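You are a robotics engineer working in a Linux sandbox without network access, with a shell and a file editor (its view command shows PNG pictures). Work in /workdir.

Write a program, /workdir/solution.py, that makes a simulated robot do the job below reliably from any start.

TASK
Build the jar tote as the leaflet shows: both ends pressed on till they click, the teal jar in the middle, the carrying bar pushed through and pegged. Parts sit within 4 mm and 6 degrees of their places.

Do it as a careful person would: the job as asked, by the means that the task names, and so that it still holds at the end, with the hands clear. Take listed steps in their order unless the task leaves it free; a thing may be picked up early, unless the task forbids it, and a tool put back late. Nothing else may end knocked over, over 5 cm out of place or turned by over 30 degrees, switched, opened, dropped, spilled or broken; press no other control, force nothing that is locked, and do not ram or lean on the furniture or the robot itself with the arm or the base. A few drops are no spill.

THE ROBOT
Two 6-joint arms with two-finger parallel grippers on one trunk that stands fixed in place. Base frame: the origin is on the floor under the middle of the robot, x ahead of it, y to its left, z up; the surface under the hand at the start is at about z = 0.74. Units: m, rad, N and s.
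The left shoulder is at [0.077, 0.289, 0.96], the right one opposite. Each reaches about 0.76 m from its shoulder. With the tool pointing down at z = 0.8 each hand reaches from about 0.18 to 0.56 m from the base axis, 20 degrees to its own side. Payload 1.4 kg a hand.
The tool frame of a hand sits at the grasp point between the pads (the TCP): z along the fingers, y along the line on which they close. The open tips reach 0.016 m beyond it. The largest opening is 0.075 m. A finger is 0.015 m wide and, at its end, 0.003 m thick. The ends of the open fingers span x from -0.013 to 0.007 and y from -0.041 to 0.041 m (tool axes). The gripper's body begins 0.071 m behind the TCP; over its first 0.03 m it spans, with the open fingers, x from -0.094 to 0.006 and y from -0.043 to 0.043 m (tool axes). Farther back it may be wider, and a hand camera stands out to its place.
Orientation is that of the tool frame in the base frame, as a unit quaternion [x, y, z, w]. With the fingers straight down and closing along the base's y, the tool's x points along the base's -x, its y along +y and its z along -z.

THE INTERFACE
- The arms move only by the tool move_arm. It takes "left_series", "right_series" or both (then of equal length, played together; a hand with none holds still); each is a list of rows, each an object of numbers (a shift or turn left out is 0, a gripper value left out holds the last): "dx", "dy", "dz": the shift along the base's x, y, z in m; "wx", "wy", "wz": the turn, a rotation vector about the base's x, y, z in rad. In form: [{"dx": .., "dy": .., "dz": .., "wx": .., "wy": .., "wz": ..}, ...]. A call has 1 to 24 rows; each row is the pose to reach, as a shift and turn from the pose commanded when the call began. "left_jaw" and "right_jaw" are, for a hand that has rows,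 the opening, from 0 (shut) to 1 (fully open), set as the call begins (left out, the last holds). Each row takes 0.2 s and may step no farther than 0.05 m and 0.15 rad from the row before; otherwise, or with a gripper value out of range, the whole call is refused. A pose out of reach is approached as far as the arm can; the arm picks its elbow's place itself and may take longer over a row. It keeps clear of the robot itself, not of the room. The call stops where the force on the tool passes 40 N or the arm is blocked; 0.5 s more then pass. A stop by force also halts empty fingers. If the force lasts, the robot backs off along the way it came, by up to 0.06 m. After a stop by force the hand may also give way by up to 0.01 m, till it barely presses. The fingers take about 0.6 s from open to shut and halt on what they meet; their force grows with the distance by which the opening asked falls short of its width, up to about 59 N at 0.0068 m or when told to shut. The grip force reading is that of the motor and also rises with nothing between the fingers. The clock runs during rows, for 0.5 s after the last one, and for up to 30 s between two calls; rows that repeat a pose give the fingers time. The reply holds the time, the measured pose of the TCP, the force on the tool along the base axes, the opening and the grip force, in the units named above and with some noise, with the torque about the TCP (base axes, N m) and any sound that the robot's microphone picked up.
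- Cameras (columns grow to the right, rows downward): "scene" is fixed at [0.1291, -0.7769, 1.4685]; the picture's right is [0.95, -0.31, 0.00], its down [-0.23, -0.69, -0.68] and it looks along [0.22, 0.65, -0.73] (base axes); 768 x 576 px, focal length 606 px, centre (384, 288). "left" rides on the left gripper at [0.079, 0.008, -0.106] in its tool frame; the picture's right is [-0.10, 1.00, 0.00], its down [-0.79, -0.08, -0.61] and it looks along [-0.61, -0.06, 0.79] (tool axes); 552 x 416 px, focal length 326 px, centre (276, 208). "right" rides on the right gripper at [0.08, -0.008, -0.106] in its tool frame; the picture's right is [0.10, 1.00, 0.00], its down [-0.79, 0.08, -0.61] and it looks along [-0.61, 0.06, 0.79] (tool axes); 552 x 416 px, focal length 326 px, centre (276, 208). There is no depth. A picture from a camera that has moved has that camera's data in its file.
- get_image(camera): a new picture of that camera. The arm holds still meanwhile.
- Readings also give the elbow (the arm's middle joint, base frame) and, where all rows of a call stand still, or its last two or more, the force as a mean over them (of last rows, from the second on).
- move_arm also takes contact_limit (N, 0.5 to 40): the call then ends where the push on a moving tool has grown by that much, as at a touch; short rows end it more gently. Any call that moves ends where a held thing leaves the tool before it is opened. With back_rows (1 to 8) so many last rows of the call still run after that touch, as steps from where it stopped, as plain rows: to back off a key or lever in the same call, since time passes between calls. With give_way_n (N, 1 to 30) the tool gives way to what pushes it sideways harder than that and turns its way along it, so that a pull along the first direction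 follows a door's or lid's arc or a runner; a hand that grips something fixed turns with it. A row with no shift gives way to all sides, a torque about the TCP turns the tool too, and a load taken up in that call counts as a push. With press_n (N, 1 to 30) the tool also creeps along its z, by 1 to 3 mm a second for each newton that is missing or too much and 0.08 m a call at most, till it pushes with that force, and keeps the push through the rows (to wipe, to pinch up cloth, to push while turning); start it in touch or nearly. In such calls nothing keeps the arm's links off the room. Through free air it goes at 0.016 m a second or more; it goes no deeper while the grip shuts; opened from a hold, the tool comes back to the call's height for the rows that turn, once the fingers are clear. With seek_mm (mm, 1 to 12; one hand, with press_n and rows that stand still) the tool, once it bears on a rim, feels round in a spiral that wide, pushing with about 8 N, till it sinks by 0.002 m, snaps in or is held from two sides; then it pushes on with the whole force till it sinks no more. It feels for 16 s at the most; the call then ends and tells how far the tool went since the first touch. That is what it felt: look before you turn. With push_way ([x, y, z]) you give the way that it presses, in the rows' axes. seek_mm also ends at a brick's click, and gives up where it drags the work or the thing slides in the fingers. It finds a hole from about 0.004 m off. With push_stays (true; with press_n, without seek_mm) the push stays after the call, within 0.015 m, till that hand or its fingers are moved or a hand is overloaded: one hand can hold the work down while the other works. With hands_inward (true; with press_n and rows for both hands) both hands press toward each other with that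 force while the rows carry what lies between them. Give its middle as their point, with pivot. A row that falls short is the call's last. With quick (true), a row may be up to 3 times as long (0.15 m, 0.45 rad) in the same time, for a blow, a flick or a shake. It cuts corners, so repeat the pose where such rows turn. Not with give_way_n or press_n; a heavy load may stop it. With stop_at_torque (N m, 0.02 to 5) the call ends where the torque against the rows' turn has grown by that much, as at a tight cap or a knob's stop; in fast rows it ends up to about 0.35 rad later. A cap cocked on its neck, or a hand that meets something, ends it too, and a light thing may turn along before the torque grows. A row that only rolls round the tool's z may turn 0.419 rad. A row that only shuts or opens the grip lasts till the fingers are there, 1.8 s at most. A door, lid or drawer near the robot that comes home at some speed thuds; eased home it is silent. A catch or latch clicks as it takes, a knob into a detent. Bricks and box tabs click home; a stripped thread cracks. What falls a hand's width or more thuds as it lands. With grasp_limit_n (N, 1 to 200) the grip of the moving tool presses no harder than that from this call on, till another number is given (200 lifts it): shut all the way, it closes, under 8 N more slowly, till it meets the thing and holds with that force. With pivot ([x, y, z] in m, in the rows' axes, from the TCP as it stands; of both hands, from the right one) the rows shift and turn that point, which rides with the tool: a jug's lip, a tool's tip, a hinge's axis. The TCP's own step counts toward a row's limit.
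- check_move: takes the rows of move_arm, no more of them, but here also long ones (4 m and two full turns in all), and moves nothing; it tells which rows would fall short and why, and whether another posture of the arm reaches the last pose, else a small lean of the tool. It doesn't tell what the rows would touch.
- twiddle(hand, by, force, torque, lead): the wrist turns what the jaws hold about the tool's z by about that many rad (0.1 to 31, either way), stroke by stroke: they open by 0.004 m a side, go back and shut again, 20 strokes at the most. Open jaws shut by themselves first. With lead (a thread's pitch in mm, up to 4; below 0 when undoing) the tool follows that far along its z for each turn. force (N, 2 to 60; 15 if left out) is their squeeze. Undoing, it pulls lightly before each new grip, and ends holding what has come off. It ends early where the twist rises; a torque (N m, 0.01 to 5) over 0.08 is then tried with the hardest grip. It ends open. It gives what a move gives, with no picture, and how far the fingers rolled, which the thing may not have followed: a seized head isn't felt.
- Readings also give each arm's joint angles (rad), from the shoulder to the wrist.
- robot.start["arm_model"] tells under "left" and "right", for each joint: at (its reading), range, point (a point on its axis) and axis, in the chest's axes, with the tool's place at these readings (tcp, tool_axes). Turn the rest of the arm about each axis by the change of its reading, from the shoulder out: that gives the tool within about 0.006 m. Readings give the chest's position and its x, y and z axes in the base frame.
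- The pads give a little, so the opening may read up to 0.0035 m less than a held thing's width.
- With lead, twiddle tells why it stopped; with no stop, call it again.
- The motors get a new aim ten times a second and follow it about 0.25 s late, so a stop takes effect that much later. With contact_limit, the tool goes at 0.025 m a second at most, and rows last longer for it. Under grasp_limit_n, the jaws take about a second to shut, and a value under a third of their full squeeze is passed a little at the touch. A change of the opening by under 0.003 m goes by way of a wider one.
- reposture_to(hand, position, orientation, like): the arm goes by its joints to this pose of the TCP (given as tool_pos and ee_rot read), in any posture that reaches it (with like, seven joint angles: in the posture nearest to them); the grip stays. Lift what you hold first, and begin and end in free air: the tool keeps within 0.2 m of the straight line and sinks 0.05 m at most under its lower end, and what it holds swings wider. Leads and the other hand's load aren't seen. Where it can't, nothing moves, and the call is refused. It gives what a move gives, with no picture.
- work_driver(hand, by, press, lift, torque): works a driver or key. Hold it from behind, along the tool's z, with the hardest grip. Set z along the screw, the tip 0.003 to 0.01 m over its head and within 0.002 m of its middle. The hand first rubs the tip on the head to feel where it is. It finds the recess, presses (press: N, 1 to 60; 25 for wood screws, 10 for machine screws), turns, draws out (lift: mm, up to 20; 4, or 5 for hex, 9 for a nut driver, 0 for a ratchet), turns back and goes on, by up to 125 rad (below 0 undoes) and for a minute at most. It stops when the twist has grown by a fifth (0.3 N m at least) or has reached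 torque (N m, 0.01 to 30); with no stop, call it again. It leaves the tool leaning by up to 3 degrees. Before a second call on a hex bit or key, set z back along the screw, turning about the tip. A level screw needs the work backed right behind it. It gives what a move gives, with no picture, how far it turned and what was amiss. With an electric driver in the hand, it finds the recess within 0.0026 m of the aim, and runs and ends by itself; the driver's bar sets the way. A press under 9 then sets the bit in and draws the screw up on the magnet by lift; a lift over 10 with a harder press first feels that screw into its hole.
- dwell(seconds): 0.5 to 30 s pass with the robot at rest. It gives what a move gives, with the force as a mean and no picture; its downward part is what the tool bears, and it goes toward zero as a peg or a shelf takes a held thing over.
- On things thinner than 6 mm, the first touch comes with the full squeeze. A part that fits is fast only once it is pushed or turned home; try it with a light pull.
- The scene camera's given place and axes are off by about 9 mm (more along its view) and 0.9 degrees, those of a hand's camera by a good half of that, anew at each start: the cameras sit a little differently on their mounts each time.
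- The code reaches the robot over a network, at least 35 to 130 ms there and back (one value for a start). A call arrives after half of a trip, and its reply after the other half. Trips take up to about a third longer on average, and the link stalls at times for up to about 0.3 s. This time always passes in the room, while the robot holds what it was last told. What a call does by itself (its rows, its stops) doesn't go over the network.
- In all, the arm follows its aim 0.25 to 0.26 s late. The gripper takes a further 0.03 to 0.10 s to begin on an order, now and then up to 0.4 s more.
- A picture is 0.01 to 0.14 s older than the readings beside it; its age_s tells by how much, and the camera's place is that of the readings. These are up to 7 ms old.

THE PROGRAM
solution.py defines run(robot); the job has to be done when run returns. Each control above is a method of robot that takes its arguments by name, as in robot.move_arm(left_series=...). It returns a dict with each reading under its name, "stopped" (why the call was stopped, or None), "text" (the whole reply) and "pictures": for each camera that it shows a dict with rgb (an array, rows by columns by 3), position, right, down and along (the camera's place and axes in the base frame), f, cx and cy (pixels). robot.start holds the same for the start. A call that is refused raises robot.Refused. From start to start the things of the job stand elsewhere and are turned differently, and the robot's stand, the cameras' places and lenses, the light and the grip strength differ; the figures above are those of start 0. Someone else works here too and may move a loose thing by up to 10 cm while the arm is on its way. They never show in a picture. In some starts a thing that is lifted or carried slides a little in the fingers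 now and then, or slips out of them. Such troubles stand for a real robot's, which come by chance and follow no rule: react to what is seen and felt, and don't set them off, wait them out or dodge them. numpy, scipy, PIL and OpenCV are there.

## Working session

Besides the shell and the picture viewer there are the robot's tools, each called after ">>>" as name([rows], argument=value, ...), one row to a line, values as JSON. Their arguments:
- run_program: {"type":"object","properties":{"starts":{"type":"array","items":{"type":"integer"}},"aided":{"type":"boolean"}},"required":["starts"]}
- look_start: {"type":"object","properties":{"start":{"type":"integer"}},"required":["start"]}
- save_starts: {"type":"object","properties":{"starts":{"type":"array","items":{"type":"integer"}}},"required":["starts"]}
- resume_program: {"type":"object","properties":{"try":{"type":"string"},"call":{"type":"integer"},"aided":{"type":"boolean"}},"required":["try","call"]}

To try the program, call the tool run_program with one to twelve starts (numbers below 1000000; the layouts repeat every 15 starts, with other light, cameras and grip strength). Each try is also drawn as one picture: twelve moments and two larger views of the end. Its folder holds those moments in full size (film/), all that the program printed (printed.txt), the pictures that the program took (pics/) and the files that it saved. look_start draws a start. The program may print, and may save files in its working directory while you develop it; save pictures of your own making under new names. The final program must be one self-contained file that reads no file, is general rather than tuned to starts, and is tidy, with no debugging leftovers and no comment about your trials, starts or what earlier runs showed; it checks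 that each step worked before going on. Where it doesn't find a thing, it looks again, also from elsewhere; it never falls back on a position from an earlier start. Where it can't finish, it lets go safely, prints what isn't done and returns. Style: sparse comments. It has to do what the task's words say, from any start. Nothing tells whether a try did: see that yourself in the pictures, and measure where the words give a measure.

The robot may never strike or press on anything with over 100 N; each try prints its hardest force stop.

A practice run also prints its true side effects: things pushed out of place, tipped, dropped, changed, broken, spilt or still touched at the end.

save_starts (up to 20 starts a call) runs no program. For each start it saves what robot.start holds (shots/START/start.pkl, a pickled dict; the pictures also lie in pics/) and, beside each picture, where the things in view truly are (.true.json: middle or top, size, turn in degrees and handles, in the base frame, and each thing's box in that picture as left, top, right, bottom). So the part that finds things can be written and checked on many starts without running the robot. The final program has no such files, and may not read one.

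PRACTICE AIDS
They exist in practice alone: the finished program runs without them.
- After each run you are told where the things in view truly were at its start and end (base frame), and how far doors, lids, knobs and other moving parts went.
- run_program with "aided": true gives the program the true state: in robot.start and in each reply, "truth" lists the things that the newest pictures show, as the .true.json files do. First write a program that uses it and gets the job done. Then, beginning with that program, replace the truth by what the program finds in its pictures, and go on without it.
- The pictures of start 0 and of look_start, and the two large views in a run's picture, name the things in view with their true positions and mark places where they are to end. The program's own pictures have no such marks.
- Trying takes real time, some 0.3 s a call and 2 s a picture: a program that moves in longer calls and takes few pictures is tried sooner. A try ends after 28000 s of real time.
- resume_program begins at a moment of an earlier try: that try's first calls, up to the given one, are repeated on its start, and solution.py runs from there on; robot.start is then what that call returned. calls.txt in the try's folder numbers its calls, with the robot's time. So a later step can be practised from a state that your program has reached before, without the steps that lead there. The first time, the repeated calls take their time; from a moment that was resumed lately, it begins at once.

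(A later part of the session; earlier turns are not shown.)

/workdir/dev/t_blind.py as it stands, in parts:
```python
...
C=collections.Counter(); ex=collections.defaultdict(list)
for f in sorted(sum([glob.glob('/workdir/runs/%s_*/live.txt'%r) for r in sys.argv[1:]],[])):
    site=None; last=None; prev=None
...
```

>>> run_program(starts=[401,407,284,408,412,413,414,415,416,417], aided=true)

```text
start 401: the program ran to its end; ended at 878 s after 443 calls; force stops 0; side effects: none; picture: runs/057_start401/film.png
truly, at the start (base frame, m): tote floor middle [0.401, 0.033, 0.751], turned -97.0 degrees; turned peg middle [0.248, -0.145, 0.766], turned 28.0 degrees; turned peg middle [0.233, -0.411, 0.766], turned 166.0 degrees; side slat middle [0.414, -0.141, 0.754], turned 0.0 degrees; side slat middle [0.562, 0.055, 0.754], turned -79.0 degrees; side slat middle [0.382, 0.306, 0.754], turned 111.0 degrees; side slat middle [0.253, 0.121, 0.754], turned -85.0 degrees; painted jar middle [0.44, -0.263, 0.77], turned -113.0 degrees; painted jar middle [0.249, -0.286, 0.77], turned 173.0 degrees; painted jar middle [0.347, -0.263, 0.77], turned -135.0 degrees; carrying bar middle [0.4, -0.195, 0.748], turned 0.0 degrees; tote end middle [0.518, 0.308, 0.833], turned -84.0 degrees; tote end middle [0.525, 0.238, 0.833], turned -84.0 degrees; slotted stand middle [0.521, 0.273, 0.758], turned -84.0 degrees; peg block middle [0.295, -0.355, 0.754], turned -90.0 degrees; leaflet middle [0.713, -0.032, 0.873], turned -91.0 degrees
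truly, at the end (base frame, m): tote floor middle [0.401, 0.033, 0.751], turned -97.0 degrees; turned peg middle [0.417, 0.162, 0.91], turned 36.0 degrees; turned peg middle [0.386, -0.099, 0.91], turned -11.0 degrees; side slat middle [0.444, 0.027, 0.808], turned 83.0 degrees; side slat middle [0.358, 0.038, 0.808], turned -97.0 degrees; side slat middle [0.444, 0.027, 0.78], turned 83.0 degrees; side slat middle [0.358, 0.038, 0.78], turned -97.0 degrees; painted jar middle [0.41, 0.101, 0.782], turned 27.0 degrees; painted jar middle [0.401, 0.033, 0.782], turned 128.0 degrees; painted jar middle [0.393, -0.036, 0.782], turned 43.0 degrees; carrying bar middle [0.401, 0.031, 0.897], turned -97.0 degrees; tote end middle [0.415, 0.147, 0.838], turned -97.0 degrees; tote end middle [0.387, -0.082, 0.838], turned -97.0 degrees; peg block middle [0.295, -0.355, 0.754], turned -90.0 degrees; small pink t-shirt middle [0.372, -0.556, 0.766]; slotted stand middle [0.521, 0.273, 0.758], turned -84.0 degrees
443 UNDONE [] troubles 0 MB 160

start 407: the program ran to its end; ended at 716 s after 326 calls; force stops 0; side effects: tt slat2 on the floor; picture: runs/057_start407/film.png
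truly, at the start (base frame, m): tote floor middle [0.411, -0.065, 0.751], turned -98.0 degrees; turned peg middle [0.264, -0.322, 0.766], turned 137.0 degrees; turned peg middle [0.299, -0.486, 0.766], turned 41.0 degrees; side slat middle [0.526, -0.049, 0.754], turned -81.0 degrees; side slat middle [0.597, -0.046, 0.754], turned -86.0 degrees; side slat middle [0.279, 0.177, 0.754], turned -92.0 degrees; side slat middle [0.421, 0.22, 0.754], turned -83.0 degrees; painted jar middle [0.506, -0.341, 0.77], turned 32.0 degrees; painted jar middle [0.321, -0.298, 0.77], turned 6.0 degrees; painted jar middle [0.421, -0.304, 0.77], turned -2.0 degrees; carrying bar middle [0.464, -0.24, 0.748], turned 0.0 degrees; tote end middle [0.53, 0.246, 0.833], turned -72.0 degrees; tote end middle [0.552, 0.179, 0.833], turned -72.0 degrees; peg block middle [0.345, -0.405, 0.754], turned -90.0 degrees; slotted stand middle [0.541, 0.213, 0.758], turned -72.0 degrees
truly, at the end (base frame, m): tote floor middle [0.297, 0.235, 0.751], turned -58.0 degrees; turned peg middle [0.264, -0.322, 0.766], turned 137.0 degrees; turned peg middle [0.299, -0.486, 0.766], turned 41.0 degrees; side slat middle [0.526, -0.049, 0.754], turned -81.0 degrees; side slat middle [0.597, -0.046, 0.754], turned -86.0 degrees; side slat middle [0.423, 0.253, 0.754], turned -75.0 degrees; painted jar middle [0.506, -0.341, 0.77], turned 32.0 degrees; painted jar middle [0.321, -0.298, 0.77], turned 6.0 degrees; painted jar middle [0.421, -0.304, 0.77], turned -2.0 degrees; carrying bar middle [0.464, -0.24, 0.748], turned 0.0 degrees; tote end middle [0.235, 0.332, 0.838], turned 122.0 degrees; tote end middle [0.358, 0.138, 0.838], turned -57.0 degrees; peg block middle [0.345, -0.405, 0.754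], turned -90.0 degrees; small pink t-shirt middle [0.422, -0.606, 0.766]; slotted stand middle [0.541, 0.213, 0.758], turned -72.0 degrees
67 TROUBLE the right arm was stopped: stopped in row 1 (left hand): the held thing left the tool; the
244 TROUBLE the end does not go in
270 TROUBLE the right arm was stopped: stopped in row 2 (left hand): the held thing left the tool; the
316 TROUBLE the left arm was stopped: out of reach
317 TROUBLE the left arm was stopped: out of reach
318 TROUBLE the left arm was stopped: out of reach
319 TROUBLE the left arm was stopped: out of reach
320 TROUBLE the left arm was stopped: out of reach
325 TROUBLE the left arm was stopped: out of reach
326 UNDONE ['end', 'lower slat', 'lower slat', 'upper slat', 'upper slat', 'jar', 'teal jar', 'jar',  troubles 9 MB 165

start 284: the program ran to its end; ended at 977 s after 504 calls; force stops 0; side effects: none; picture: runs/057_start284/film.png
truly, at the start (base frame, m): tote floor middle [0.422, -0.08, 0.751], turned -90.0 degrees; turned peg middle [0.35, -0.337, 0.766], turned 25.0 degrees; turned peg middle [0.399, -0.284, 0.766], turned 71.0 degrees; side slat middle [0.304, -0.05, 0.754], turned 91.0 degrees; side slat middle [0.522, -0.068, 0.754], turned -82.0 degrees; side slat middle [0.302, 0.252, 0.754], turned -94.0 degrees; side slat middle [0.443, 0.25, 0.754], turned 100.0 degrees; painted jar middle [0.544, -0.342, 0.77], turned 20.0 degrees; painted jar middle [0.296, -0.294, 0.77], turned -91.0 degrees; painted jar middle [0.462, -0.36, 0.77], turned -34.0 degrees; carrying bar middle [0.45, -0.245, 0.748], turned 0.0 degrees; tote end middle [0.567, 0.265, 0.833], turned -86.0 degrees; tote end middle [0.572, 0.195, 0.833], turned -86.0 degrees; peg block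 middle [0.345, -0.405, 0.754], turned -90.0 degrees; leaflet middle [0.714, -0.1, 0.873], turned -89.0 degrees; slotted stand middle [0.57, 0.23, 0.758], turned -86.0 degrees
truly, at the end (base frame, m): tote floor middle [0.421, -0.08, 0.751], turned -90.0 degrees; turned peg middle [0.423, 0.05, 0.91], turned 7.0 degrees; turned peg middle [0.421, -0.213, 0.91], turned 138.0 degrees; side slat middle [0.378, -0.079, 0.78], turned 90.0 degrees; side slat middle [0.464, -0.079, 0.78], turned -90.0 degrees; side slat middle [0.378, -0.08, 0.808], turned 90.0 degrees; side slat middle [0.464, -0.079, 0.808], turned 90.0 degrees; painted jar middle [0.421, -0.011, 0.782], turned -167.0 degrees; painted jar middle [0.42, -0.08, 0.782], turned -52.0 degrees; painted jar middle [0.421, -0.148, 0.782], turned 104.0 degrees; carrying bar middle [0.422, -0.081, 0.897], turned -90.0 degrees; tote end middle [0.422, 0.035, 0.838], turned -90.0 degrees; tote end middle [0.421, -0.195, 0.838], turned -90.0 degrees; peg block middle [0.345, -0.405, 0.754], turned -90.0 degrees; small pink t-shirt middle [0.422, -0.606, 0.766]; slotted stand middle [0.569, 0.23, 0.758], turned -86.0 degrees
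504 UNDONE [] troubles 0 MB 160

start 408: the program ran to its end; ended at 1003 s after 507 calls; force stops 0; side effects: none; picture: runs/057_start408/film.png
truly, at the start (base frame, m): tote floor middle [0.454, -0.069, 0.751], turned -87.0 degrees; turned peg middle [0.329, -0.458, 0.766], turned 49.0 degrees; turned peg middle [0.348, -0.393, 0.772], turned 9.0 degrees; side slat middle [0.555, -0.078, 0.754], turned -86.0 degrees; side slat middle [0.599, -0.042, 0.754], turned -87.0 degrees; side slat middle [0.326, 0.135, 0.754], turned 102.0 degrees; side slat middle [0.532, 0.343, 0.754], turned -14.0 degrees; painted jar middle [0.561, -0.305, 0.77], turned 49.0 degrees; painted jar middle [0.331, -0.308, 0.77], turned -32.0 degrees; painted jar middle [0.445, -0.321, 0.77], turned 31.0 degrees; carrying bar middle [0.418, -0.243, 0.748], turned 1.0 degrees; tote end middle [0.555, 0.226, 0.833], turned -107.0 degrees; tote end middle [0.534, 0.16, 0.833], turned -107.0 degrees; peg block middle [0.322, -0.397, 0.754], turned -81.0 degrees; slotted stand middle [0.545, 0.193, 0.758], turned -107.0 degrees; leaflet middle [0.741, -0.157, 0.873], turned -87.0 degrees
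truly, at the end (base frame, m): tote floor middle [0.454, -0.068, 0.751], turned -87.0 degrees; turned peg middle [0.448, 0.062, 0.91], turned -108.0 degrees; turned peg middle [0.461, -0.2, 0.91], turned 63.0 degrees; side slat middle [0.411, -0.071, 0.808], turned -87.0 degrees; side slat middle [0.497, -0.066, 0.808], turned -87.0 degrees; side slat middle [0.497, -0.067, 0.78], turned 93.0 degrees; side slat middle [0.411, -0.071, 0.78], turned -87.0 degrees; painted jar middle [0.458, -0.135, 0.782], turned -113.0 degrees; painted jar middle [0.455, -0.069, 0.782], turned 37.0 degrees; painted jar middle [0.451, 0.0, 0.782], turned 174.0 degrees; carrying bar middle [0.455, -0.069, 0.897], turned 93.0 degrees; tote end middle [0.448, 0.046, 0.838], turned -87.0 degrees; tote end middle [0.46, -0.183, 0.838], turned -87.0 degrees; peg block middle [0.322, -0.397, 0.754], turned -80.0 degrees; small pink t-shirt middle [0.422, -0.606, 0.766]; slotted stand middle [0.543, 0.189, 0.758], turned -107.0 degrees
38 TROUBLE the right arm was stopped: stopped in row 11 (right hand): the held thing left the tool; t
507 UNDONE [] troubles 1 MB 160

start 412: the program ran to its end; ended at 842 s after 436 calls; force stops 0; side effects: none; picture: runs/057_start412/film.png
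truly, at the start (base frame, m): tote floor middle [0.368, 0.015, 0.751], turned -88.0 degrees; turned peg middle [0.39, -0.306, 0.766], turned 72.0 degrees; turned peg middle [0.213, -0.256, 0.766], turned 147.0 degrees; side slat middle [0.591, -0.016, 0.754], turned -82.0 degrees; side slat middle [0.527, 0.064, 0.754], turned -83.0 degrees; side slat middle [0.246, 0.156, 0.754], turned -94.0 degrees; side slat middle [0.305, 0.392, 0.754], turned 98.0 degrees; painted jar middle [0.535, -0.219, 0.77], turned 97.0 degrees; painted jar middle [0.28, -0.214, 0.77], turned -10.0 degrees; painted jar middle [0.444, -0.239, 0.77], turned -130.0 degrees; carrying bar middle [0.398, -0.147, 0.748], turned 0.0 degrees; tote end middle [0.427, 0.333, 0.833], turned -79.0 degrees; tote end middle [0.441, 0.264, 0.833], turned -79.0 degrees; slotted stand middle [0.434, 0.299, 0.758], turned -79.0 degrees; peg block middle [0.295, -0.305, 0.754], turned -90.0 degrees
truly, at the end (base frame, m): tote floor middle [0.369, 0.015, 0.751], turned -88.0 degrees; turned peg middle [0.363, 0.145, 0.91], turned 48.0 degrees; turned peg middle [0.373, -0.118, 0.91], turned -84.0 degrees; side slat middle [0.325, 0.014, 0.808], turned -88.0 degrees; side slat middle [0.412, 0.016, 0.78], turned -88.0 degrees; side slat middle [0.412, 0.017, 0.808], turned -88.0 degrees; side slat middle [0.325, 0.013, 0.78], turned -88.0 degrees; painted jar middle [0.366, 0.084, 0.782], turned -100.0 degrees; painted jar middle [0.37, 0.016, 0.782], turned -53.0 degrees; painted jar middle [0.372, -0.052, 0.782], turned 1.0 degrees; carrying bar middle [0.368, 0.013, 0.897], turned -88.0 degrees; tote end middle [0.365, 0.13, 0.838], turned 92.0 degrees; tote end middle [0.372, -0.1, 0.838], turned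 -88.0 degrees; small pink t-shirt middle [0.372, -0.506, 0.766]; slotted stand middle [0.434, 0.299, 0.758], turned -79.0 degrees; peg block middle [0.295, -0.305, 0.754], turned -90.0 degrees
436 UNDONE [] troubles 0 MB 149

start 413: the program ran to its end; ended at 927 s after 468 calls; force stops 0; side effects: none; picture: runs/057_start413/film.png
truly, at the start (base frame, m): tote floor middle [0.434, -0.069, 0.751], turned -87.0 degrees; turned peg middle [0.262, -0.386, 0.766], turned 23.0 degrees; turned peg middle [0.313, -0.175, 0.766], turned 57.0 degrees; side slat middle [0.542, -0.076, 0.754], turned 90.0 degrees; side slat middle [0.605, -0.067, 0.754], turned -87.0 degrees; side slat middle [0.276, 0.215, 0.754], turned -89.0 degrees; side slat middle [0.5, 0.33, 0.754], turned -177.0 degrees; painted jar middle [0.508, -0.329, 0.77], turned 102.0 degrees; painted jar middle [0.285, -0.311, 0.77], turned -35.0 degrees; painted jar middle [0.37, -0.313, 0.77], turned -27.0 degrees; carrying bar middle [0.45, -0.245, 0.748], turned 0.0 degrees; tote end middle [0.531, 0.201, 0.833], turned -106.0 degrees; tote end middle [0.512, 0.134, 0.833], turned -106.0 degrees; slotted stand middle [0.521, 0.168, 0.758], turned -106.0 degrees; peg block middle [0.345, -0.405, 0.754], turned -90.0 degrees
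truly, at the end (base frame, m): tote floor middle [0.434, -0.069, 0.751], turned -87.0 degrees; turned peg middle [0.442, -0.201, 0.91], turned -155.0 degrees; turned peg middle [0.429, 0.061, 0.91], turned 54.0 degrees; side slat middle [0.477, -0.066, 0.78], turned 93.0 degrees; side slat middle [0.478, -0.066, 0.808], turned -87.0 degrees; side slat middle [0.391, -0.071, 0.78], turned -87.0 degrees; side slat middle [0.391, -0.071, 0.808], turned 93.0 degrees; painted jar middle [0.431, -0.001, 0.782], turned -125.0 degrees; painted jar middle [0.434, -0.068, 0.782], turned -20.0 degrees; painted jar middle [0.438, -0.137, 0.782], turned 174.0 degrees; carrying bar middle [0.435, -0.07, 0.897], turned -87.0 degrees; tote end middle [0.428, 0.046, 0.838], turned -87.0 degrees; tote end middle [0.44, -0.184, 0.838], turned -87.0 degrees; peg block middle [0.345, -0.405, 0.754], turned -90.0 degrees; small pink t-shirt middle [0.422, -0.606, 0.766]; slotted stand middle [0.519, 0.164, 0.758], turned -106.0 degrees
468 UNDONE [] troubles 0 MB 161

start 414: the program ran to its end; ended at 959 s after 494 calls; force stops 0; side effects: none; picture: runs/057_start414/film.png
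truly, at the start (base frame, m): tote floor middle [0.425, -0.077, 0.751], turned -125.0 degrees; turned peg middle [0.326, -0.49, 0.766], turned 66.0 degrees; turned peg middle [0.485, -0.491, 0.766], turned -12.0 degrees; side slat middle [0.514, 0.097, 0.754], turned 3.0 degrees; side slat middle [0.595, -0.083, 0.754], turned -80.0 degrees; side slat middle [0.404, 0.278, 0.754], turned 83.0 degrees; side slat middle [0.324, 0.222, 0.754], turned -94.0 degrees; painted jar middle [0.562, -0.339, 0.77], turned 12.0 degrees; painted jar middle [0.333, -0.335, 0.77], turned 10.0 degrees; painted jar middle [0.453, -0.31, 0.77], turned 18.0 degrees; carrying bar middle [0.454, -0.244, 0.748], turned -1.0 degrees; tote end middle [0.535, 0.275, 0.833], turned -69.0 degrees; tote end middle [0.56, 0.209, 0.833], turned -69.0 degrees; slotted stand middle [0.547, 0.242, 0.758], turned -69.0 degrees; peg block middle [0.345, -0.405, 0.754], turned -90.0 degrees
truly, at the end (base frame, m): tote floor middle [0.425, -0.076, 0.751], turned -125.0 degrees; turned peg middle [0.501, 0.031, 0.91], turned -127.0 degrees; turned peg middle [0.348, -0.183, 0.91], turned 137.0 degrees; side slat middle [0.461, -0.1, 0.808], turned 55.0 degrees; side slat middle [0.46, -0.1, 0.78], turned -125.0 degrees; side slat middle [0.39, -0.05, 0.808], turned 55.0 degrees; side slat middle [0.39, -0.051, 0.78], turned -125.0 degrees; painted jar middle [0.465, -0.02, 0.782], turned 87.0 degrees; painted jar middle [0.424, -0.076, 0.782], turned 46.0 degrees; painted jar middle [0.385, -0.129, 0.782], turned -179.0 degrees; carrying bar middle [0.425, -0.076, 0.897], turned 54.0 degrees; tote end middle [0.491, 0.018, 0.838], turned -126.0 degrees; tote end middle [0.358, -0.17, 0.838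], turned -125.0 degrees; peg block middle [0.345, -0.405, 0.754], turned -90.0 degrees; small pink t-shirt middle [0.422, -0.606, 0.766]; slotted stand middle [0.547, 0.242, 0.758], turned -69.0 degrees
494 UNDONE [] troubles 0 MB 221

start 415: the program ran to its end; ended at 1194 s after 634 calls; force stops 0; side effects: none; picture: runs/057_start415/film.png
truly, at the start (base frame, m): tote floor middle [0.422, -0.079, 0.751], turned -91.0 degrees; turned peg middle [0.296, -0.146, 0.766], turned 76.0 degrees; turned peg middle [0.299, -0.476, 0.766], turned -126.0 degrees; side slat middle [0.552, -0.05, 0.754], turned 93.0 degrees; side slat middle [0.616, -0.087, 0.754], turned -95.0 degrees; side slat middle [0.287, 0.134, 0.754], turned -93.0 degrees; side slat middle [0.354, 0.225, 0.754], turned -87.0 degrees; painted jar middle [0.57, -0.322, 0.77], turned 25.0 degrees; painted jar middle [0.34, -0.313, 0.77], turned 63.0 degrees; painted jar middle [0.452, -0.367, 0.77], turned -31.0 degrees; carrying bar middle [0.505, -0.246, 0.748], turned 1.0 degrees; tote end middle [0.524, 0.238, 0.833], turned -62.0 degrees; tote end middle [0.557, 0.176, 0.833], turned -62.0 degrees; slotted stand middle [0.54, 0.207, 0.758], turned -62.0 degrees; peg block middle [0.345, -0.405, 0.754], turned -90.0 degrees
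truly, at the end (base frame, m): tote floor middle [0.422, -0.079, 0.751], turned -91.0 degrees; turned peg middle [0.424, 0.052, 0.91], turned 85.0 degrees; turned peg middle [0.422, -0.211, 0.91], turned -82.0 degrees; side slat middle [0.379, -0.078, 0.808], turned 90.0 degrees; side slat middle [0.466, -0.079, 0.808], turned -91.0 degrees; side slat middle [0.465, -0.079, 0.78], turned -91.0 degrees; side slat middle [0.379, -0.078, 0.78], turned -90.0 degrees; carrying bar middle [0.423, -0.08, 0.897], turned -90.0 degrees; tote end middle [0.421, -0.194, 0.838], turned -91.0 degrees; tote end middle [0.423, 0.036, 0.838], turned -91.0 degrees; peg block middle [0.345, -0.405, 0.754], turned -90.0 degrees; small pink t-shirt middle [0.422, -0.606, 0.766]; slotted stand middle [0.538, 0.209, 0.758], turned -62.0 degrees
293 TROUBLE the right arm was stopped: stopped in row 1 (right hand): the held thing left the tool; th
430 TROUBLE the bar's first end does not go in
586 TROUBLE the peg does not sit well
634 UNDONE [] troubles 3 MB 159

start 416: the program ran to its end; ended at 851 s after 428 calls; force stops 0; side effects: none; picture: runs/057_start416/film.png
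truly, at the start (base frame, m): tote floor middle [0.401, 0.033, 0.751], turned -97.0 degrees; turned peg middle [0.248, -0.145, 0.766], turned 28.0 degrees; turned peg middle [0.233, -0.411, 0.766], turned 166.0 degrees; side slat middle [0.414, -0.141, 0.754], turned 0.0 degrees; side slat middle [0.562, 0.055, 0.754], turned -79.0 degrees; side slat middle [0.382, 0.306, 0.754], turned 111.0 degrees; side slat middle [0.253, 0.121, 0.754], turned -85.0 degrees; painted jar middle [0.44, -0.263, 0.77], turned -113.0 degrees; painted jar middle [0.249, -0.286, 0.77], turned 173.0 degrees; painted jar middle [0.347, -0.263, 0.77], turned -135.0 degrees; carrying bar middle [0.4, -0.195, 0.748], turned 0.0 degrees; tote end middle [0.518, 0.308, 0.833], turned -84.0 degrees; tote end middle [0.525, 0.238, 0.833], turned -84.0 degrees; peg block middle [0.295, -0.355, 0.754], turned -90.0 degrees; slotted stand middle [0.521, 0.273, 0.758], turned -84.0 degrees; leaflet middle [0.713, -0.032, 0.873], turned -91.0 degrees
truly, at the end (base frame, m): tote floor middle [0.401, 0.033, 0.751], turned -97.0 degrees; turned peg middle [0.417, 0.162, 0.91], turned 34.0 degrees; turned peg middle [0.386, -0.1, 0.91], turned -15.0 degrees; side slat middle [0.358, 0.038, 0.808], turned 83.0 degrees; side slat middle [0.444, 0.028, 0.808], turned -97.0 degrees; side slat middle [0.358, 0.038, 0.78], turned 83.0 degrees; side slat middle [0.443, 0.028, 0.78], turned -97.0 degrees; painted jar middle [0.409, 0.1, 0.782], turned 20.0 degrees; painted jar middle [0.4, 0.034, 0.782], turned -121.0 degrees; painted jar middle [0.392, -0.035, 0.782], turned 38.0 degrees; carrying bar middle [0.401, 0.031, 0.897], turned 83.0 degrees; tote end middle [0.415, 0.147, 0.838], turned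 -97.0 degrees; tote end middle [0.387, -0.081, 0.838], turned -97.0 degrees; peg block middle [0.295, -0.355, 0.754], turned -90.0 degrees; small pink t-shirt middle [0.372, -0.556, 0.766]; slotted stand middle [0.521, 0.273, 0.758], turned -84.0 degrees
428 UNDONE [] troubles 0 MB 159

start 417: the program ran to its end; ended at 931 s after 484 calls; force stops 0; side effects: none; picture: runs/057_start417/film.png
truly, at the start (base frame, m): tote floor middle [0.319, 0.024, 0.751], turned -113.0 degrees; turned peg middle [0.283, -0.411, 0.766], turned 26.0 degrees; turned peg middle [0.278, -0.313, 0.766], turned -93.0 degrees; side slat middle [0.476, 0.023, 0.754], turned -79.0 degrees; side slat middle [0.586, 0.013, 0.754], turned -89.0 degrees; side slat middle [0.27, 0.322, 0.754], turned 87.0 degrees; side slat middle [0.456, 0.37, 0.754], turned -180.0 degrees; painted jar middle [0.49, -0.283, 0.77], turned -35.0 degrees; painted jar middle [0.283, -0.261, 0.77], turned -168.0 degrees; painted jar middle [0.374, -0.267, 0.77], turned -22.0 degrees; carrying bar middle [0.376, -0.147, 0.748], turned -2.0 degrees; tote end middle [0.411, 0.289, 0.833], turned -88.0 degrees; tote end middle [0.414, 0.219, 0.833], turned -88.0 degrees; peg block middle [0.295, -0.355, 0.754], turned -90.0 degrees; small pink t-shirt middle [0.372, -0.556, 0.766]; slotted stand middle [0.413, 0.254, 0.758], turned -88.0 degrees
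truly, at the end (base frame, m): tote floor middle [0.319, 0.025, 0.751], turned -113.0 degrees; turned peg middle [0.267, -0.096, 0.91], turned 51.0 degrees; turned peg middle [0.371, 0.144, 0.91], turned -98.0 degrees; side slat middle [0.279, 0.041, 0.808], turned -113.0 degrees; side slat middle [0.358, 0.008, 0.808], turned -113.0 degrees; side slat middle [0.279, 0.041, 0.78], turned -113.0 degrees; side slat middle [0.358, 0.007, 0.78], turned 67.0 degrees; painted jar middle [0.345, 0.087, 0.782], turned 111.0 degrees; painted jar middle [0.319, 0.024, 0.782], turned -38.0 degrees; painted jar middle [0.291, -0.039, 0.782], turned 133.0 degrees; carrying bar middle [0.319, 0.024, 0.897], turned 67.0 degrees; tote end middle [0.364, 0.131, 0.838], turned -113.0 degrees; tote end middle [0.274, -0.081, 0.838], turned -113.0 degrees; slotted stand middle [0.413, 0.254, 0.758], turned -88.0 degrees; peg block middle [0.295, -0.355, 0.754], turned -90.0 degrees; small pink t-shirt middle [0.372, -0.556, 0.766]
484 UNDONE [] troubles 0 MB 159
```

```bash
cd /workdir; cp final_053.py solution.py; grep -H "wide bar\|swept\|TROUBLE\|CRASH" runs/056_*/live.txt | sed 's/\/live.txt//; s/runs\/056_start//' | cut -c1-140
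```

```text
grep: runs/056_*/live.txt: No such file or directory
```

```bash
cd /workdir; ls; cmp solution.py final_053.py && echo same; cat runs/057_start407/live.txt | head -150
```

```text
dev
final_037.py
final_045.py
final_053.py
pics
runs
shots
solution.py
src
src_029
src_031
src_033
src_034
src_036
src_037
src_045
src_052
src_053
start0
same
[3 t7 c1] found floor [ 0.41 -0.06  0.75] [-0.  0.  1.] 0.92 0.71 373 merit 0.10 0
[3 t7 c2] found slat [ 0.6  -0.04  0.75] [-0.  0.  1.] 0.98 0.87 94 merit 0.06 0
[3 t7 c2] found slat [ 0.53 -0.04  0.75] [ 0. -0.  1.] 0.97 0.87 115 merit 0.05 0
[3 t7 c2] found slat [0.42 0.22 0.75] [0. 0. 1.] 0.95 0.85 98 merit 0.12 0
[3 t7 c2] found slat [0.28 0.18 0.75] [-0.  0.  1.] 0.88 0.85 111 merit 0.10 0
[3 t7 c3] found bar [ 0.46 -0.24  0.75] [0. 0. 1.] 1.04 0.90 111 merit 0.12 0
[7 t16 c7] found teal jar [ 0.32 -0.3   0.77] [0. 0. 1.] 0.92 0.79 102 merit 0.12 0
[7 t16 c7] found jar [ 0.42 -0.3   0.77] [ 0. -0.  1.] 0.99 0.94 88 merit 0.11 0
[8 t16 c9] found full stand [0.54 0.21 0.83] [-0.  0.  1.] 0.94 0.94 206 merit 0.10 0
[8 t16 c9] found block [ 0.35 -0.4   0.75] [ 0. -0.  1.] 0.92 0.84 55 merit 0.12 0
[8 t16 c9] found jar [ 0.51 -0.34  0.77] [0. 0. 1.] 1.02 0.97 43 merit 0.11 0
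[8 t16 c9] found peg [ 0.3  -0.48  0.77] [0. 0. 1.] 0.92 0.43 15 merit 0.04 0
[10 t25 c10] found peg [ 0.27 -0.32  0.77] [-0. -0.  1.] 0.88 0.86 35 merit 0.09 0
[27 t56 c15] lacking [] 0.43 (np.float64(0.6650000000000004), np.float64(0.030000000000000693))
[27 t56 c15] == checkpoint 
[27 t56 c15] holes 4 [ 0. -0.  1.]
[27 t56 c16] plan end 0.8341 left [  0.   0. 146.] [ 0.77  0.   -0.64] tip 0
[29 t62 c16] look left end+*1.00/1.0/80 end+0.94/1.0/103
[29 t62 c16] confirm [-0.47  1.29  0.92]
[31 t64 c16] look left end+*0.90/1.0/26 end+0.92/1.0/274
[31 t64 c16] confirm [-0.    0.58  0.04]
[32 t67 c16] at grasp [-0.9 -0.4 -0.3  0.   0.  -0. ]
[33 t68 c16] width 0.0434
[35 t71 c16] look left end+*0.96/1.0/171 end+0.74/1.0/128
[35 t71 c16] == checkpoint 0
[35 t71 c16] holes 4 [ 0. -0.  1.]
[38 t78 c16] look left flo?* end+*0.92/1.0/273
[38 t78 c16]    hover [[5.5, 4.0, -7.3], [5.6, 4.0, -6.7]] tilt [ 0.9 -1.  -0.1] sd 1.83  F [-4.2  5.7 -2.4]
[40 t80 c17] look left flo?* end+*0.93/1.0/273
[40 t80 c17] watch 63 [0.33 0.35 0.37 0.37]
[44 t93 c18] look right flo+*0.96/0.7/274 sla+0.77/0.7/54 bar+0.91/1.0/150 end+*0.95/0.9/187
[44 t93 c18]    view [[2.7, 1.3, -1.6], [2.9, 1.3, -1.5]] tilt [ 0.3 -0.7 -0.3] sd 0.34  F [ 0.9 -0.1 -1. ]
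[44 t93 c18]    high [[2.7, 1.3, -1.6], [2.9, 1.3, -1.5]] tilt [ 0.3 -0.7 -0.3] sd 0.34  F [ 0.9 -0.1 -1. ]
[45 t96 c18]    near [[0.7, -0.1, -3.0], [0.7, -0.1, -3.1]] tilt [-0.  -0.1  0. ] sd 0.90  F [ 3.5 -3.5  0. ]
[46 t96 c18] look right flo+*0.96/0.7/270 bar+0.92/0.9/150 end+*0.94/0.9/182
[46 t96 c18]    seen [[0.2, 0.0, -2.9], [0.2, 0.0, -3.0]] tilt [-0.1 -0.1 -0. ] sd 0.30  F [ 3.5 -3.5  0. ]
[47 t99 c18]    in [[-1.1, 1.4, -3.4], [-1.2, 1.4, -3.2]] tilt [0.3 0.2 0.2] sd 0.71  F [-1.5  3.2  0.6]
[48 t100 c18]    >>  snap 
[48 t100 c18]    press 4 [[0.8, 0.3, -1.8], [0.6, 0.3, -1.8]] tilt [-0.  -0.1  0.3] sd 0.93  F [-2.4  1.4  5.6]
[52 t106 c19] look left flo?* jar+0.89/0.8/29 end+*0.97/1.0/202
[53 t106 c19] look right flo+*0.95/0.7/292 sla+0.81/0.8/94 bar+0.92/0.9/149 jar+1.00/0.7/20 end+*0.88/0.9/146
[53 t106 c19] left [-0.1  0.  -0.   0.   0.   0. ] 0 True
[53 t106 c19] == checkpoint 1
[53 t106 c19] holes 4 [ 0. -0.  1.]
[53 t106 c19] plan end 0.4825 left [  0.   0. 163.] [ 0.   -0.34 -0.94] tip 0
[58 t122 c19] look left sta+0.99/0.7/174 end+*1.03/0.8/101
[58 t122 c19] confirm [-0.51 -0.09 -0.83]
[60 t126 c19] look left sta+0.99/0.8/231 end+*1.03/0.9/133
[60 t126 c19] confirm [0.58 0.13 0.09]
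[61 t128 c19] at grasp [-0.2 -0.1 -0.5 -0.3 -0.2  0.1]
[62 t130 c19] width 0.0155
[64 t133 c20] look left sta+0.99/0.7/210 end+*1.00/0.8/142
[64 t133 c20] == checkpoint 2
[64 t133 c20] holes 4 [ 0. -0.  1.]
[66 t138 c21] look left flo+*1.03/0.7/222 sla+0.96/0.9/134 sla+1.02/0.9/158 bar+0.86/0.6/81 end-*0.12/0.4/131
[66 t138 c21]    hover [[1.7, -0.8, 1.5], [1.4, -0.8, 1.4]] tilt [-0.1 -0.2  0.4] sd 1.81  F [0.8 0.1 1.3]
[66 t138 c21] watch 39 [0.16 0.19 0.2  0.21]
[67 t140 c21]    >> stopped in row 1 (left hand): the held thing left the tool; the commanded pose is now the measured one {'stopped in row 1 (left hand)': 'the held thing left the tool; the commanded pose is now the measured one'} 
[67 t140 c21] TROUBLE the right arm was stopped: stopped in row 1 (left hand): the held thing left the tool; the commanded pose is now the measured one
[67 t140 c21] == checkpoint 3
[67 t140 c21] lost end [0.43 0.05 0.88]
[68 t144 c22] watch 168 [0.51 0.58 0.6  0.61]
[71 t154 c23] look left flo+*0.86/0.5/263 sla+0.77/0.7/58 sla-0.33/0.4/62 sla-0.09/0.2/139 bar+0.53/0.6/54 end-*0.22/0.8/231
[71 t154 c23] verified end 0 1 3.064 [0.43 0.05 0.84] [0. 0. 1.]
[102 t235 c46] found end [0.41 0.15 0.77] [-0.97 -0.24  0.03] 0.92 0.93 215 merit 0.12 1
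[102 t235 c47] watch 297 [0.41 0.45 0.45 0.47]
[104 t243 c47] look left flo+*0.97/0.7/293 sla+1.00/0.9/131 sla+0.97/0.9/123 bar+0.89/0.5/37 sta+0.90/0.8/78 end+*0.94/0.9/269
[104 t243 c48] watch 272 [0.4  0.42 0.43 0.43]
[107 t251 c48] look left flo+*0.98/0.7/309 sla+0.98/0.9/79 sla+0.98/0.6/41 bar+0.66/0.6/46 sta+0.93/0.5/64 end+*0.95/0.9/282
[107 t251 c48] verified end 2 0 0.252 [0.41 0.15 0.77] [-0.97 -0.24  0.03]
[107 t251 c48] holes 4 [ 0. -0.  1.]
[107 t251 c48] plan end 1.376 left [  0.   0. 146.] [-0.64  0.   -0.77] tip 0
[110 t260 c48] look left flo+0.90/0.8/222 sla+0.98/0.9/32 sla+0.72/0.7/122 sta+0.96/0.8/239 end+*0.94/0.7/233
[110 t260 c48] confirm [ 0.82  0.79 -0.32]
[112 t263 c49] look left flo+0.92/0.8/162 sla+1.01/0.9/84 sla+0.79/0.6/120 sta+0.92/0.7/316 end+*0.94/0.7/165
[112 t263 c49] confirm [ 0.48  0.85 -0.14]
[114 t268 c49] at grasp [ 0.2 -0.   1.2 -0.3 -0.2 -0.2]
[115 t269 c49] width 0.0431
[117 t272 c49] look left flo+0.89/0.7/206 sla+1.00/0.9/103 sla+0.71/0.6/118 sta+0.98/0.7/240 end+*0.97/1.0/127
[117 t272 c49] == checkpoint 4
[117 t272 c49] holes 4 [ 0. -0.  1.]
[121 t286 c49] look left flo+*0.95/0.5/263 sla+0.95/0.9/219 sla+0.95/0.9/157 sla+0.92/0.8/34 sla+0.93/0.7/91 end+*0.97/0.9/130
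[121 t286 c49]    hover [[5.8, 3.0, -10.8], [6.0, 3.0, -10.1]] tilt [ 0.9 -2.2 -0.3] sd 0.25  F [-0.4  0.4  0.4]
[123 t288 c49] look left flo+*0.96/0.5/295 sla+0.96/0.9/219 sla+0.93/0.8/156 sla+0.84/0.9/32 sla+0.96/0.6/91 end+*0.97/0.9/128
[123 t288 c49]    high [[3.8, 0.6, -3.1], [3.8, 0.6, -3.0]] tilt [ 0.1 -1.4 -0.1] sd 0.22  F [ 3.  -1.5 -1.7]
[124 t290 c49]    near [[3.0, 2.7, -3.7], [2.9, 2.7, -3.2]] tilt [ 0.7 -0.6  0.1] sd 0.55  F [0.7 0.3 1.3]
[126 t293 c49]    near [[2.7, 3.2, -3.4], [2.7, 3.2, -2.9]] tilt [ 0.7 -0.6 -0. ] sd 0.74  F [-1.1  0.8 -0.1]
[128 t296 c49]    near [[0.0, 4.1, -1.1], [0.1, 4.1, -0.5]] tilt [ 0.8 -0.3 -0.1] sd 0.85  F [0.1 0.2 0.2]
[130 t300 c49]    near [[0.8, 3.8, 0.5], [0.8, 3.8, 1.0]] tilt [ 0.7 -0.2  0. ] sd 0.92  F [ 2.  -0.3  0.2]
[132 t303 c49]    near [[-0.6, 5.0, -0.6], [-0.7, 5.0, 0.0]] tilt [ 0.9 -0.   0.2] sd 1.01  F [-1.2  0.9  0.5]
[134 t306 c49]    near [[0.3, 3.0, -0.2], [0.3, 3.0, 0.3]] tilt [ 0.7 -0.1  0.1] sd 1.06  F [ 0.3 -1.1 -0.3]
[135 t308 c50]    in [[-0.4, 3.1, 5.1], [-0.4, 3.1, 5.4]] tilt [ 0.4  0.2 -0. ] sd 1.09  F [-0.4  1.2  3.5]
[136 t310 c50]    press 4 [[-3.2, 3.8, 10.1], [-3.1, 3.8, 10.3]] tilt [ 0.3  0.8 -0. ] sd 1.12  F [-0.5  1.7  8.6]
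[137 t311 c50]    press 8 [[-2.5, 3.3, 9.4], [-2.3, 3.3, 9.5]] tilt [ 0.   0.7 -0.2] sd 1.12  F [ 0.   0.9 11.7]
[138 t312 c50]    press 12 [[-2.0, 3.7, 8.6], [-1.8, 3.7, 8.7]] tilt [ 0.1  0.5 -0.3] sd 1.15  F [-1.   2.1 15.1]
[139 t313 c50]    press 16 [[-1.3, 3.6, 7.8], [-1.1, 3.6, 7.9]] tilt [ 0.1  0.4 -0.2] sd 1.14  F [-1.1  1.4 19.9]
[140 t316 c50]    >>  snap 
[141 t316 c50]    wide floor 0.24 264 -> 0.95 298 [ 3.4  5.2 -6.9  0.3 -0.8 -1.1]
[141 t316 c50]    wide slat 0.38 215 -> 0.94 213 [ 2.3 -0.4  3.1  0.   0.5 -0.1]
[141 t316 c50] look left flo+*0.95/0.5/298 sla+0.94/0.9/213 sla+0.92/0.9/154 sla+0.83/0.8/38 sla+0.94/0.6/105 end+*0.92/0.8/132
[142 t316 c50] look left flo+*0.91/0.5/301 sla+0.94/0.9/214 sla+0.93/0.9/154 sla+0.82/0.9/38 sla+0.93/0.6/104 end+*0.96/0.9/132
[142 t316 c51] watch 70 [0.15 0.16 0.16 0.16]
[145 t325 c51]    wide end 0.49 265 -> 0.97 261 [-4.  -3.2  3.7  0.1 -0.5 -0.5]
[145 t325 c51]    wide slat 0.21 106 -> 0.94 118 [-20.8  -0.5  -9.2   0.2   0.3  -0.6]
[145 t325 c51] look right flo+*0.80/0.6/506 sla+0.59/0.9/19 sla?0.43/0.8/68 sla+0.94/0.8/118 end+*0.97/0.9/261
[145 t325 c51]    view [[0.1, 0.4, -21.8], [-0.0, 0.4, -21.0]] tilt [ 1.3 -1.4  0.2] sd 0.26  F [ 0.1 -0.1 -4.3]
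[145 t325 c51]    high [[0.1, 0.4, -21.8], [-0.0, 0.4, -21.0]] tilt [ 1.3 -1.4  0.2] sd 0.26  F [ 0.1 -0.1 -4.3]
[146 t327 c51]    near [[6.9, 3.5, -11.0], [6.9, 3.5, -10.4]] tilt [ 0.8 -1.7  0.1] sd 0.61  F [ 2.9 -1.4 -4.1]
[148 t331 c51]    near [[9.3, 7.0, -6.3], [9.2, 7.0, -5.6]] tilt [ 1.  -1.9  0.1] sd 0.76  F [ 0.8 -0.4 -4.5]
[150 t335 c51]    near [[8.2, 5.0, -4.5], [8.3, 5.0, -3.9]] tilt [ 0.9 -1.8 -0.1] sd 0.88  F [-1.1  0.6 -2.2]
[152 t338 c51]    near [[8.3, 3.4, -4.0], [8.2, 3.4, -3.5]] tilt [ 0.6 -1.8  0.1] sd 0.91  F [ 1.6  0.6 -2.7]
[154 t342 c51]    near [[7.0, 2.2, -2.4], [7.0, 2.2, -2.1]] tilt [ 0.4 -1.5  0. ] sd 0.96  F [ 2.7  0.3 -0.9]
[156 t346 c51]    near [[5.9, 1.9, -3.3], [6.0, 1.9, -3.2]] tilt [ 0.1 -1.2 -0.1] sd 1.05  F [-2.4 -0.3 -3.1]
[157 t348 c51]    in [[3.6, 1.4, 3.6], [3.6, 1.4, 3.5]] tilt [-0.1 -0.7  0. ] sd 1.08  F [-0.7  0.3 -0.1]
[158 t349 c51]    press 4 [[1.1, 0.6, -0.3], [1.1, 0.6, -0.4]] tilt [-0.1 -0.2  0. ] sd 1.15  F [3.3 1.3 1.4]
[159 t351 c51]    press 8 [[8.4, 1.9, -8.1], [8.4, 1.9, -8.0]] tilt [ 0.2 -1.8  0. ] sd 1.15  F [-2.9  1.8  3.5]
[160 t352 c51]    press 12 [[10.3, 1.4, -9.5], [10.3, 1.4, -9.4]] tilt [ 0.1 -2.2 -0. ] sd 1.16  F [1.4 0.6 3.7]
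[161 t353 c51]    press 16 [[11.6, 1.9, -10.4], [11.6, 1.9, -10.3]] tilt [ 0.2 -2.5 -0. ] sd 1.16  F [-1.8  1.1  8.6]
[163 t357 c52]    swept end 0.48 129 -> 0.98 127 [-5.3  0.   0.1  0.   2.  -0. ]
[163 t357 c52] look left flo-*0.42/0.7/213 sla+0.95/0.9/131 sla+0.92/0.9/113 sla?0.43/0.3/49 sla+0.95/0.6/106 end+*0.98/0.8/127
[164 t357 c52]    wide floor 0.56 579 -> 0.72 583 [18.  -1.   4.6 -0.1  0.3  0.5]
[164 t357 c52]    wide end 0.45 276 -> 0.95 299 [-4.1 -4.8  6.8  0.3 -0.3 -0.8]
[164 t357 c52] look right flo+*0.72/0.6/583 sla?0.37/0.9/17 sla?0.35/0.7/66 sla+0.88/0.7/99 end+*0.95/0.9/299
[164 t357 c52]    high [[0.3, 2.5, -12.7], [-0.4, 2.5, -12.2]] tilt [ 0.8 -3.8  0.9] sd 0.26  F [-0.3  0.1 -6. ]
[165 t361 c52]    near [[11.4, 2.5, -6.5], [11.2, 2.5, -6.1]] tilt [ 0.5 -2.7  0.3] sd 0.73  F [ 0.3 -1.5 -1.7]
[167 t366 c52]    near [[13.4, 2.0, -4.2], [13.4, 1.9, -4.0]] tilt [ 0.4 -2.6  0. ] sd 0.85  F [-0.1 -0.3 -1.8]
[169 t370 c52]    near [[11.9, 1.0, -3.0], [11.9, 1.0, -2.9]] tilt [ 0.1 -2.6  0. ] sd 0.89  F [-0.2  0.6 -2.7]
[171 t374 c52]    near [[11.0, 1.8, -3.2], [10.9, 1.8, -3.1]] tilt [ 0.2 -2.1  0.2] sd 0.94  F [ 1.4  0.2 -0.9]
[173 t378 c52]    near [[8.4, 1.1, -2.7], [8.4, 1.1, -2.7]] tilt [-0.  -1.7 -0. ] sd 1.02  F [ 0.9  0.5 -1.8]
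[175 t382 c52]    near [[6.6, 0.6, -2.2], [6.6, 0.6, -2.3]] tilt [-0.1 -1.5 -0.1] sd 1.09  F [-2.5 -0.1 -2.1]
[176 t384 c52]    in [[2.8, -0.5, 3.4], [2.9, -0.5, 3.2]] tilt [-0.2 -0.7 -0.1] sd 1.12  F [ 0.4  0.9 -0.3]
[177 t385 c52]    press 4 [[0.8, 0.8, -0.6], [0.8, 0.8, -0.8]] tilt [-0.2  0.1  0. ] sd 1.19  F [0.8 1.4 2. ]
[178 t387 c52]    press 8 [[15.1, 1.1, -11.2], [14.9, 1.1, -10.9]] tilt [ 0.5 -2.7  0.2] sd 1.24  F [0.2 1.3 2. ]
[179 t388 c52]    press 12 [[16.6, 0.8, -12.5], [16.5, 0.8, -12.3]] tilt [ 0.2 -3.   0.1] sd 1.25  F [1.9 2.7 4.5]
[180 t389 c52]    press 16 [[17.3, 0.9, -13.2], [17.2, 0.9, -13.1]] tilt [ 0.2 -3.2  0. ] sd 1.25  F [-0.4  2.5  8.2]
[182 t393 c53]    wide end 0.39 114 -> 0.84 90 [-1.5  6.4  4.3 -3.5 -0.4  0.4]
[182 t393 c53]    swept end 0.84 90 -> 1.01 124 [-0.4  0.  -8.   0.   0.   0. ]
[182 t393 c53] look left flo-*0.24/0.6/257 sla+0.95/0.9/142 sla+0.91/0.9/134 sla?0.27/0.0/42 sla+0.92/0.6/111 end+*1.01/0.9/124
[183 t393 c54]    wide floor 0.20 627 -> 0.71 666 [15.8 -4.2  4.  -0.6 -0.8  1.5]
[183 t393 c54]    wide end 0.45 322 -> 0.94 317 [-3.8 -4.9  7.2  0.3 -0.4 -0.9]
[183 t393 c54]    wide slat 0.57 88 -> 0.76 76 [ 8.6  0.8  4.   1.1  1.6 -2.6]
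[183 t393 c54] look right flo+*0.71/0.6/666 sla+0.68/1.0/18 sla?0.46/0.8/62 sla+0.76/0.8/76 end+*0.94/0.9/317
[183 t393 c54] watch 67 [0.14 0.16 0.17 0.18]
[185 t398 c54]    wide floor 0.60 445 -> 0.75 446 [ 1.7  1.9 -2.7 -1.   0.8  0.5]
[185 t398 c55]    wide end 0.51 312 -> 0.96 315 [-1.5 -2.6  1.3  0.3 -0.  -0.4]
[185 t398 c55]    wide slat 0.17 184 -> 0.86 198 [-5.1 -7.9 -9.  -0.1  0.7 -0.9]
[185 t398 c55]    wide slat 0.13 90 -> 0.88 107 [ -6.5 -13.4 -12.3   0.4   1.1  -1.3]
[185 t398 c55] look right flo+*0.75/0.7/446 sla+0.88/0.8/107 sla+0.86/0.7/198 sla?0.16/0.7/52 bar?0.42/0.4/53 end+*0.96/0.9/315
[185 t398 c55]    view [[0.2, 2.9, -14.3], [-0.7, 2.8, -13.2]] tilt [ 1.6 -3.6  1.2] sd 0.27  F [ 3.3  0.  -5. ]
[185 t398 c55]    high [[0.2, 2.9, -14.3], [-0.7, 2.8, -13.2]] tilt [ 1.6 -3.6  1.2] sd 0.27  F [ 3.3  0.  -5. ]
```

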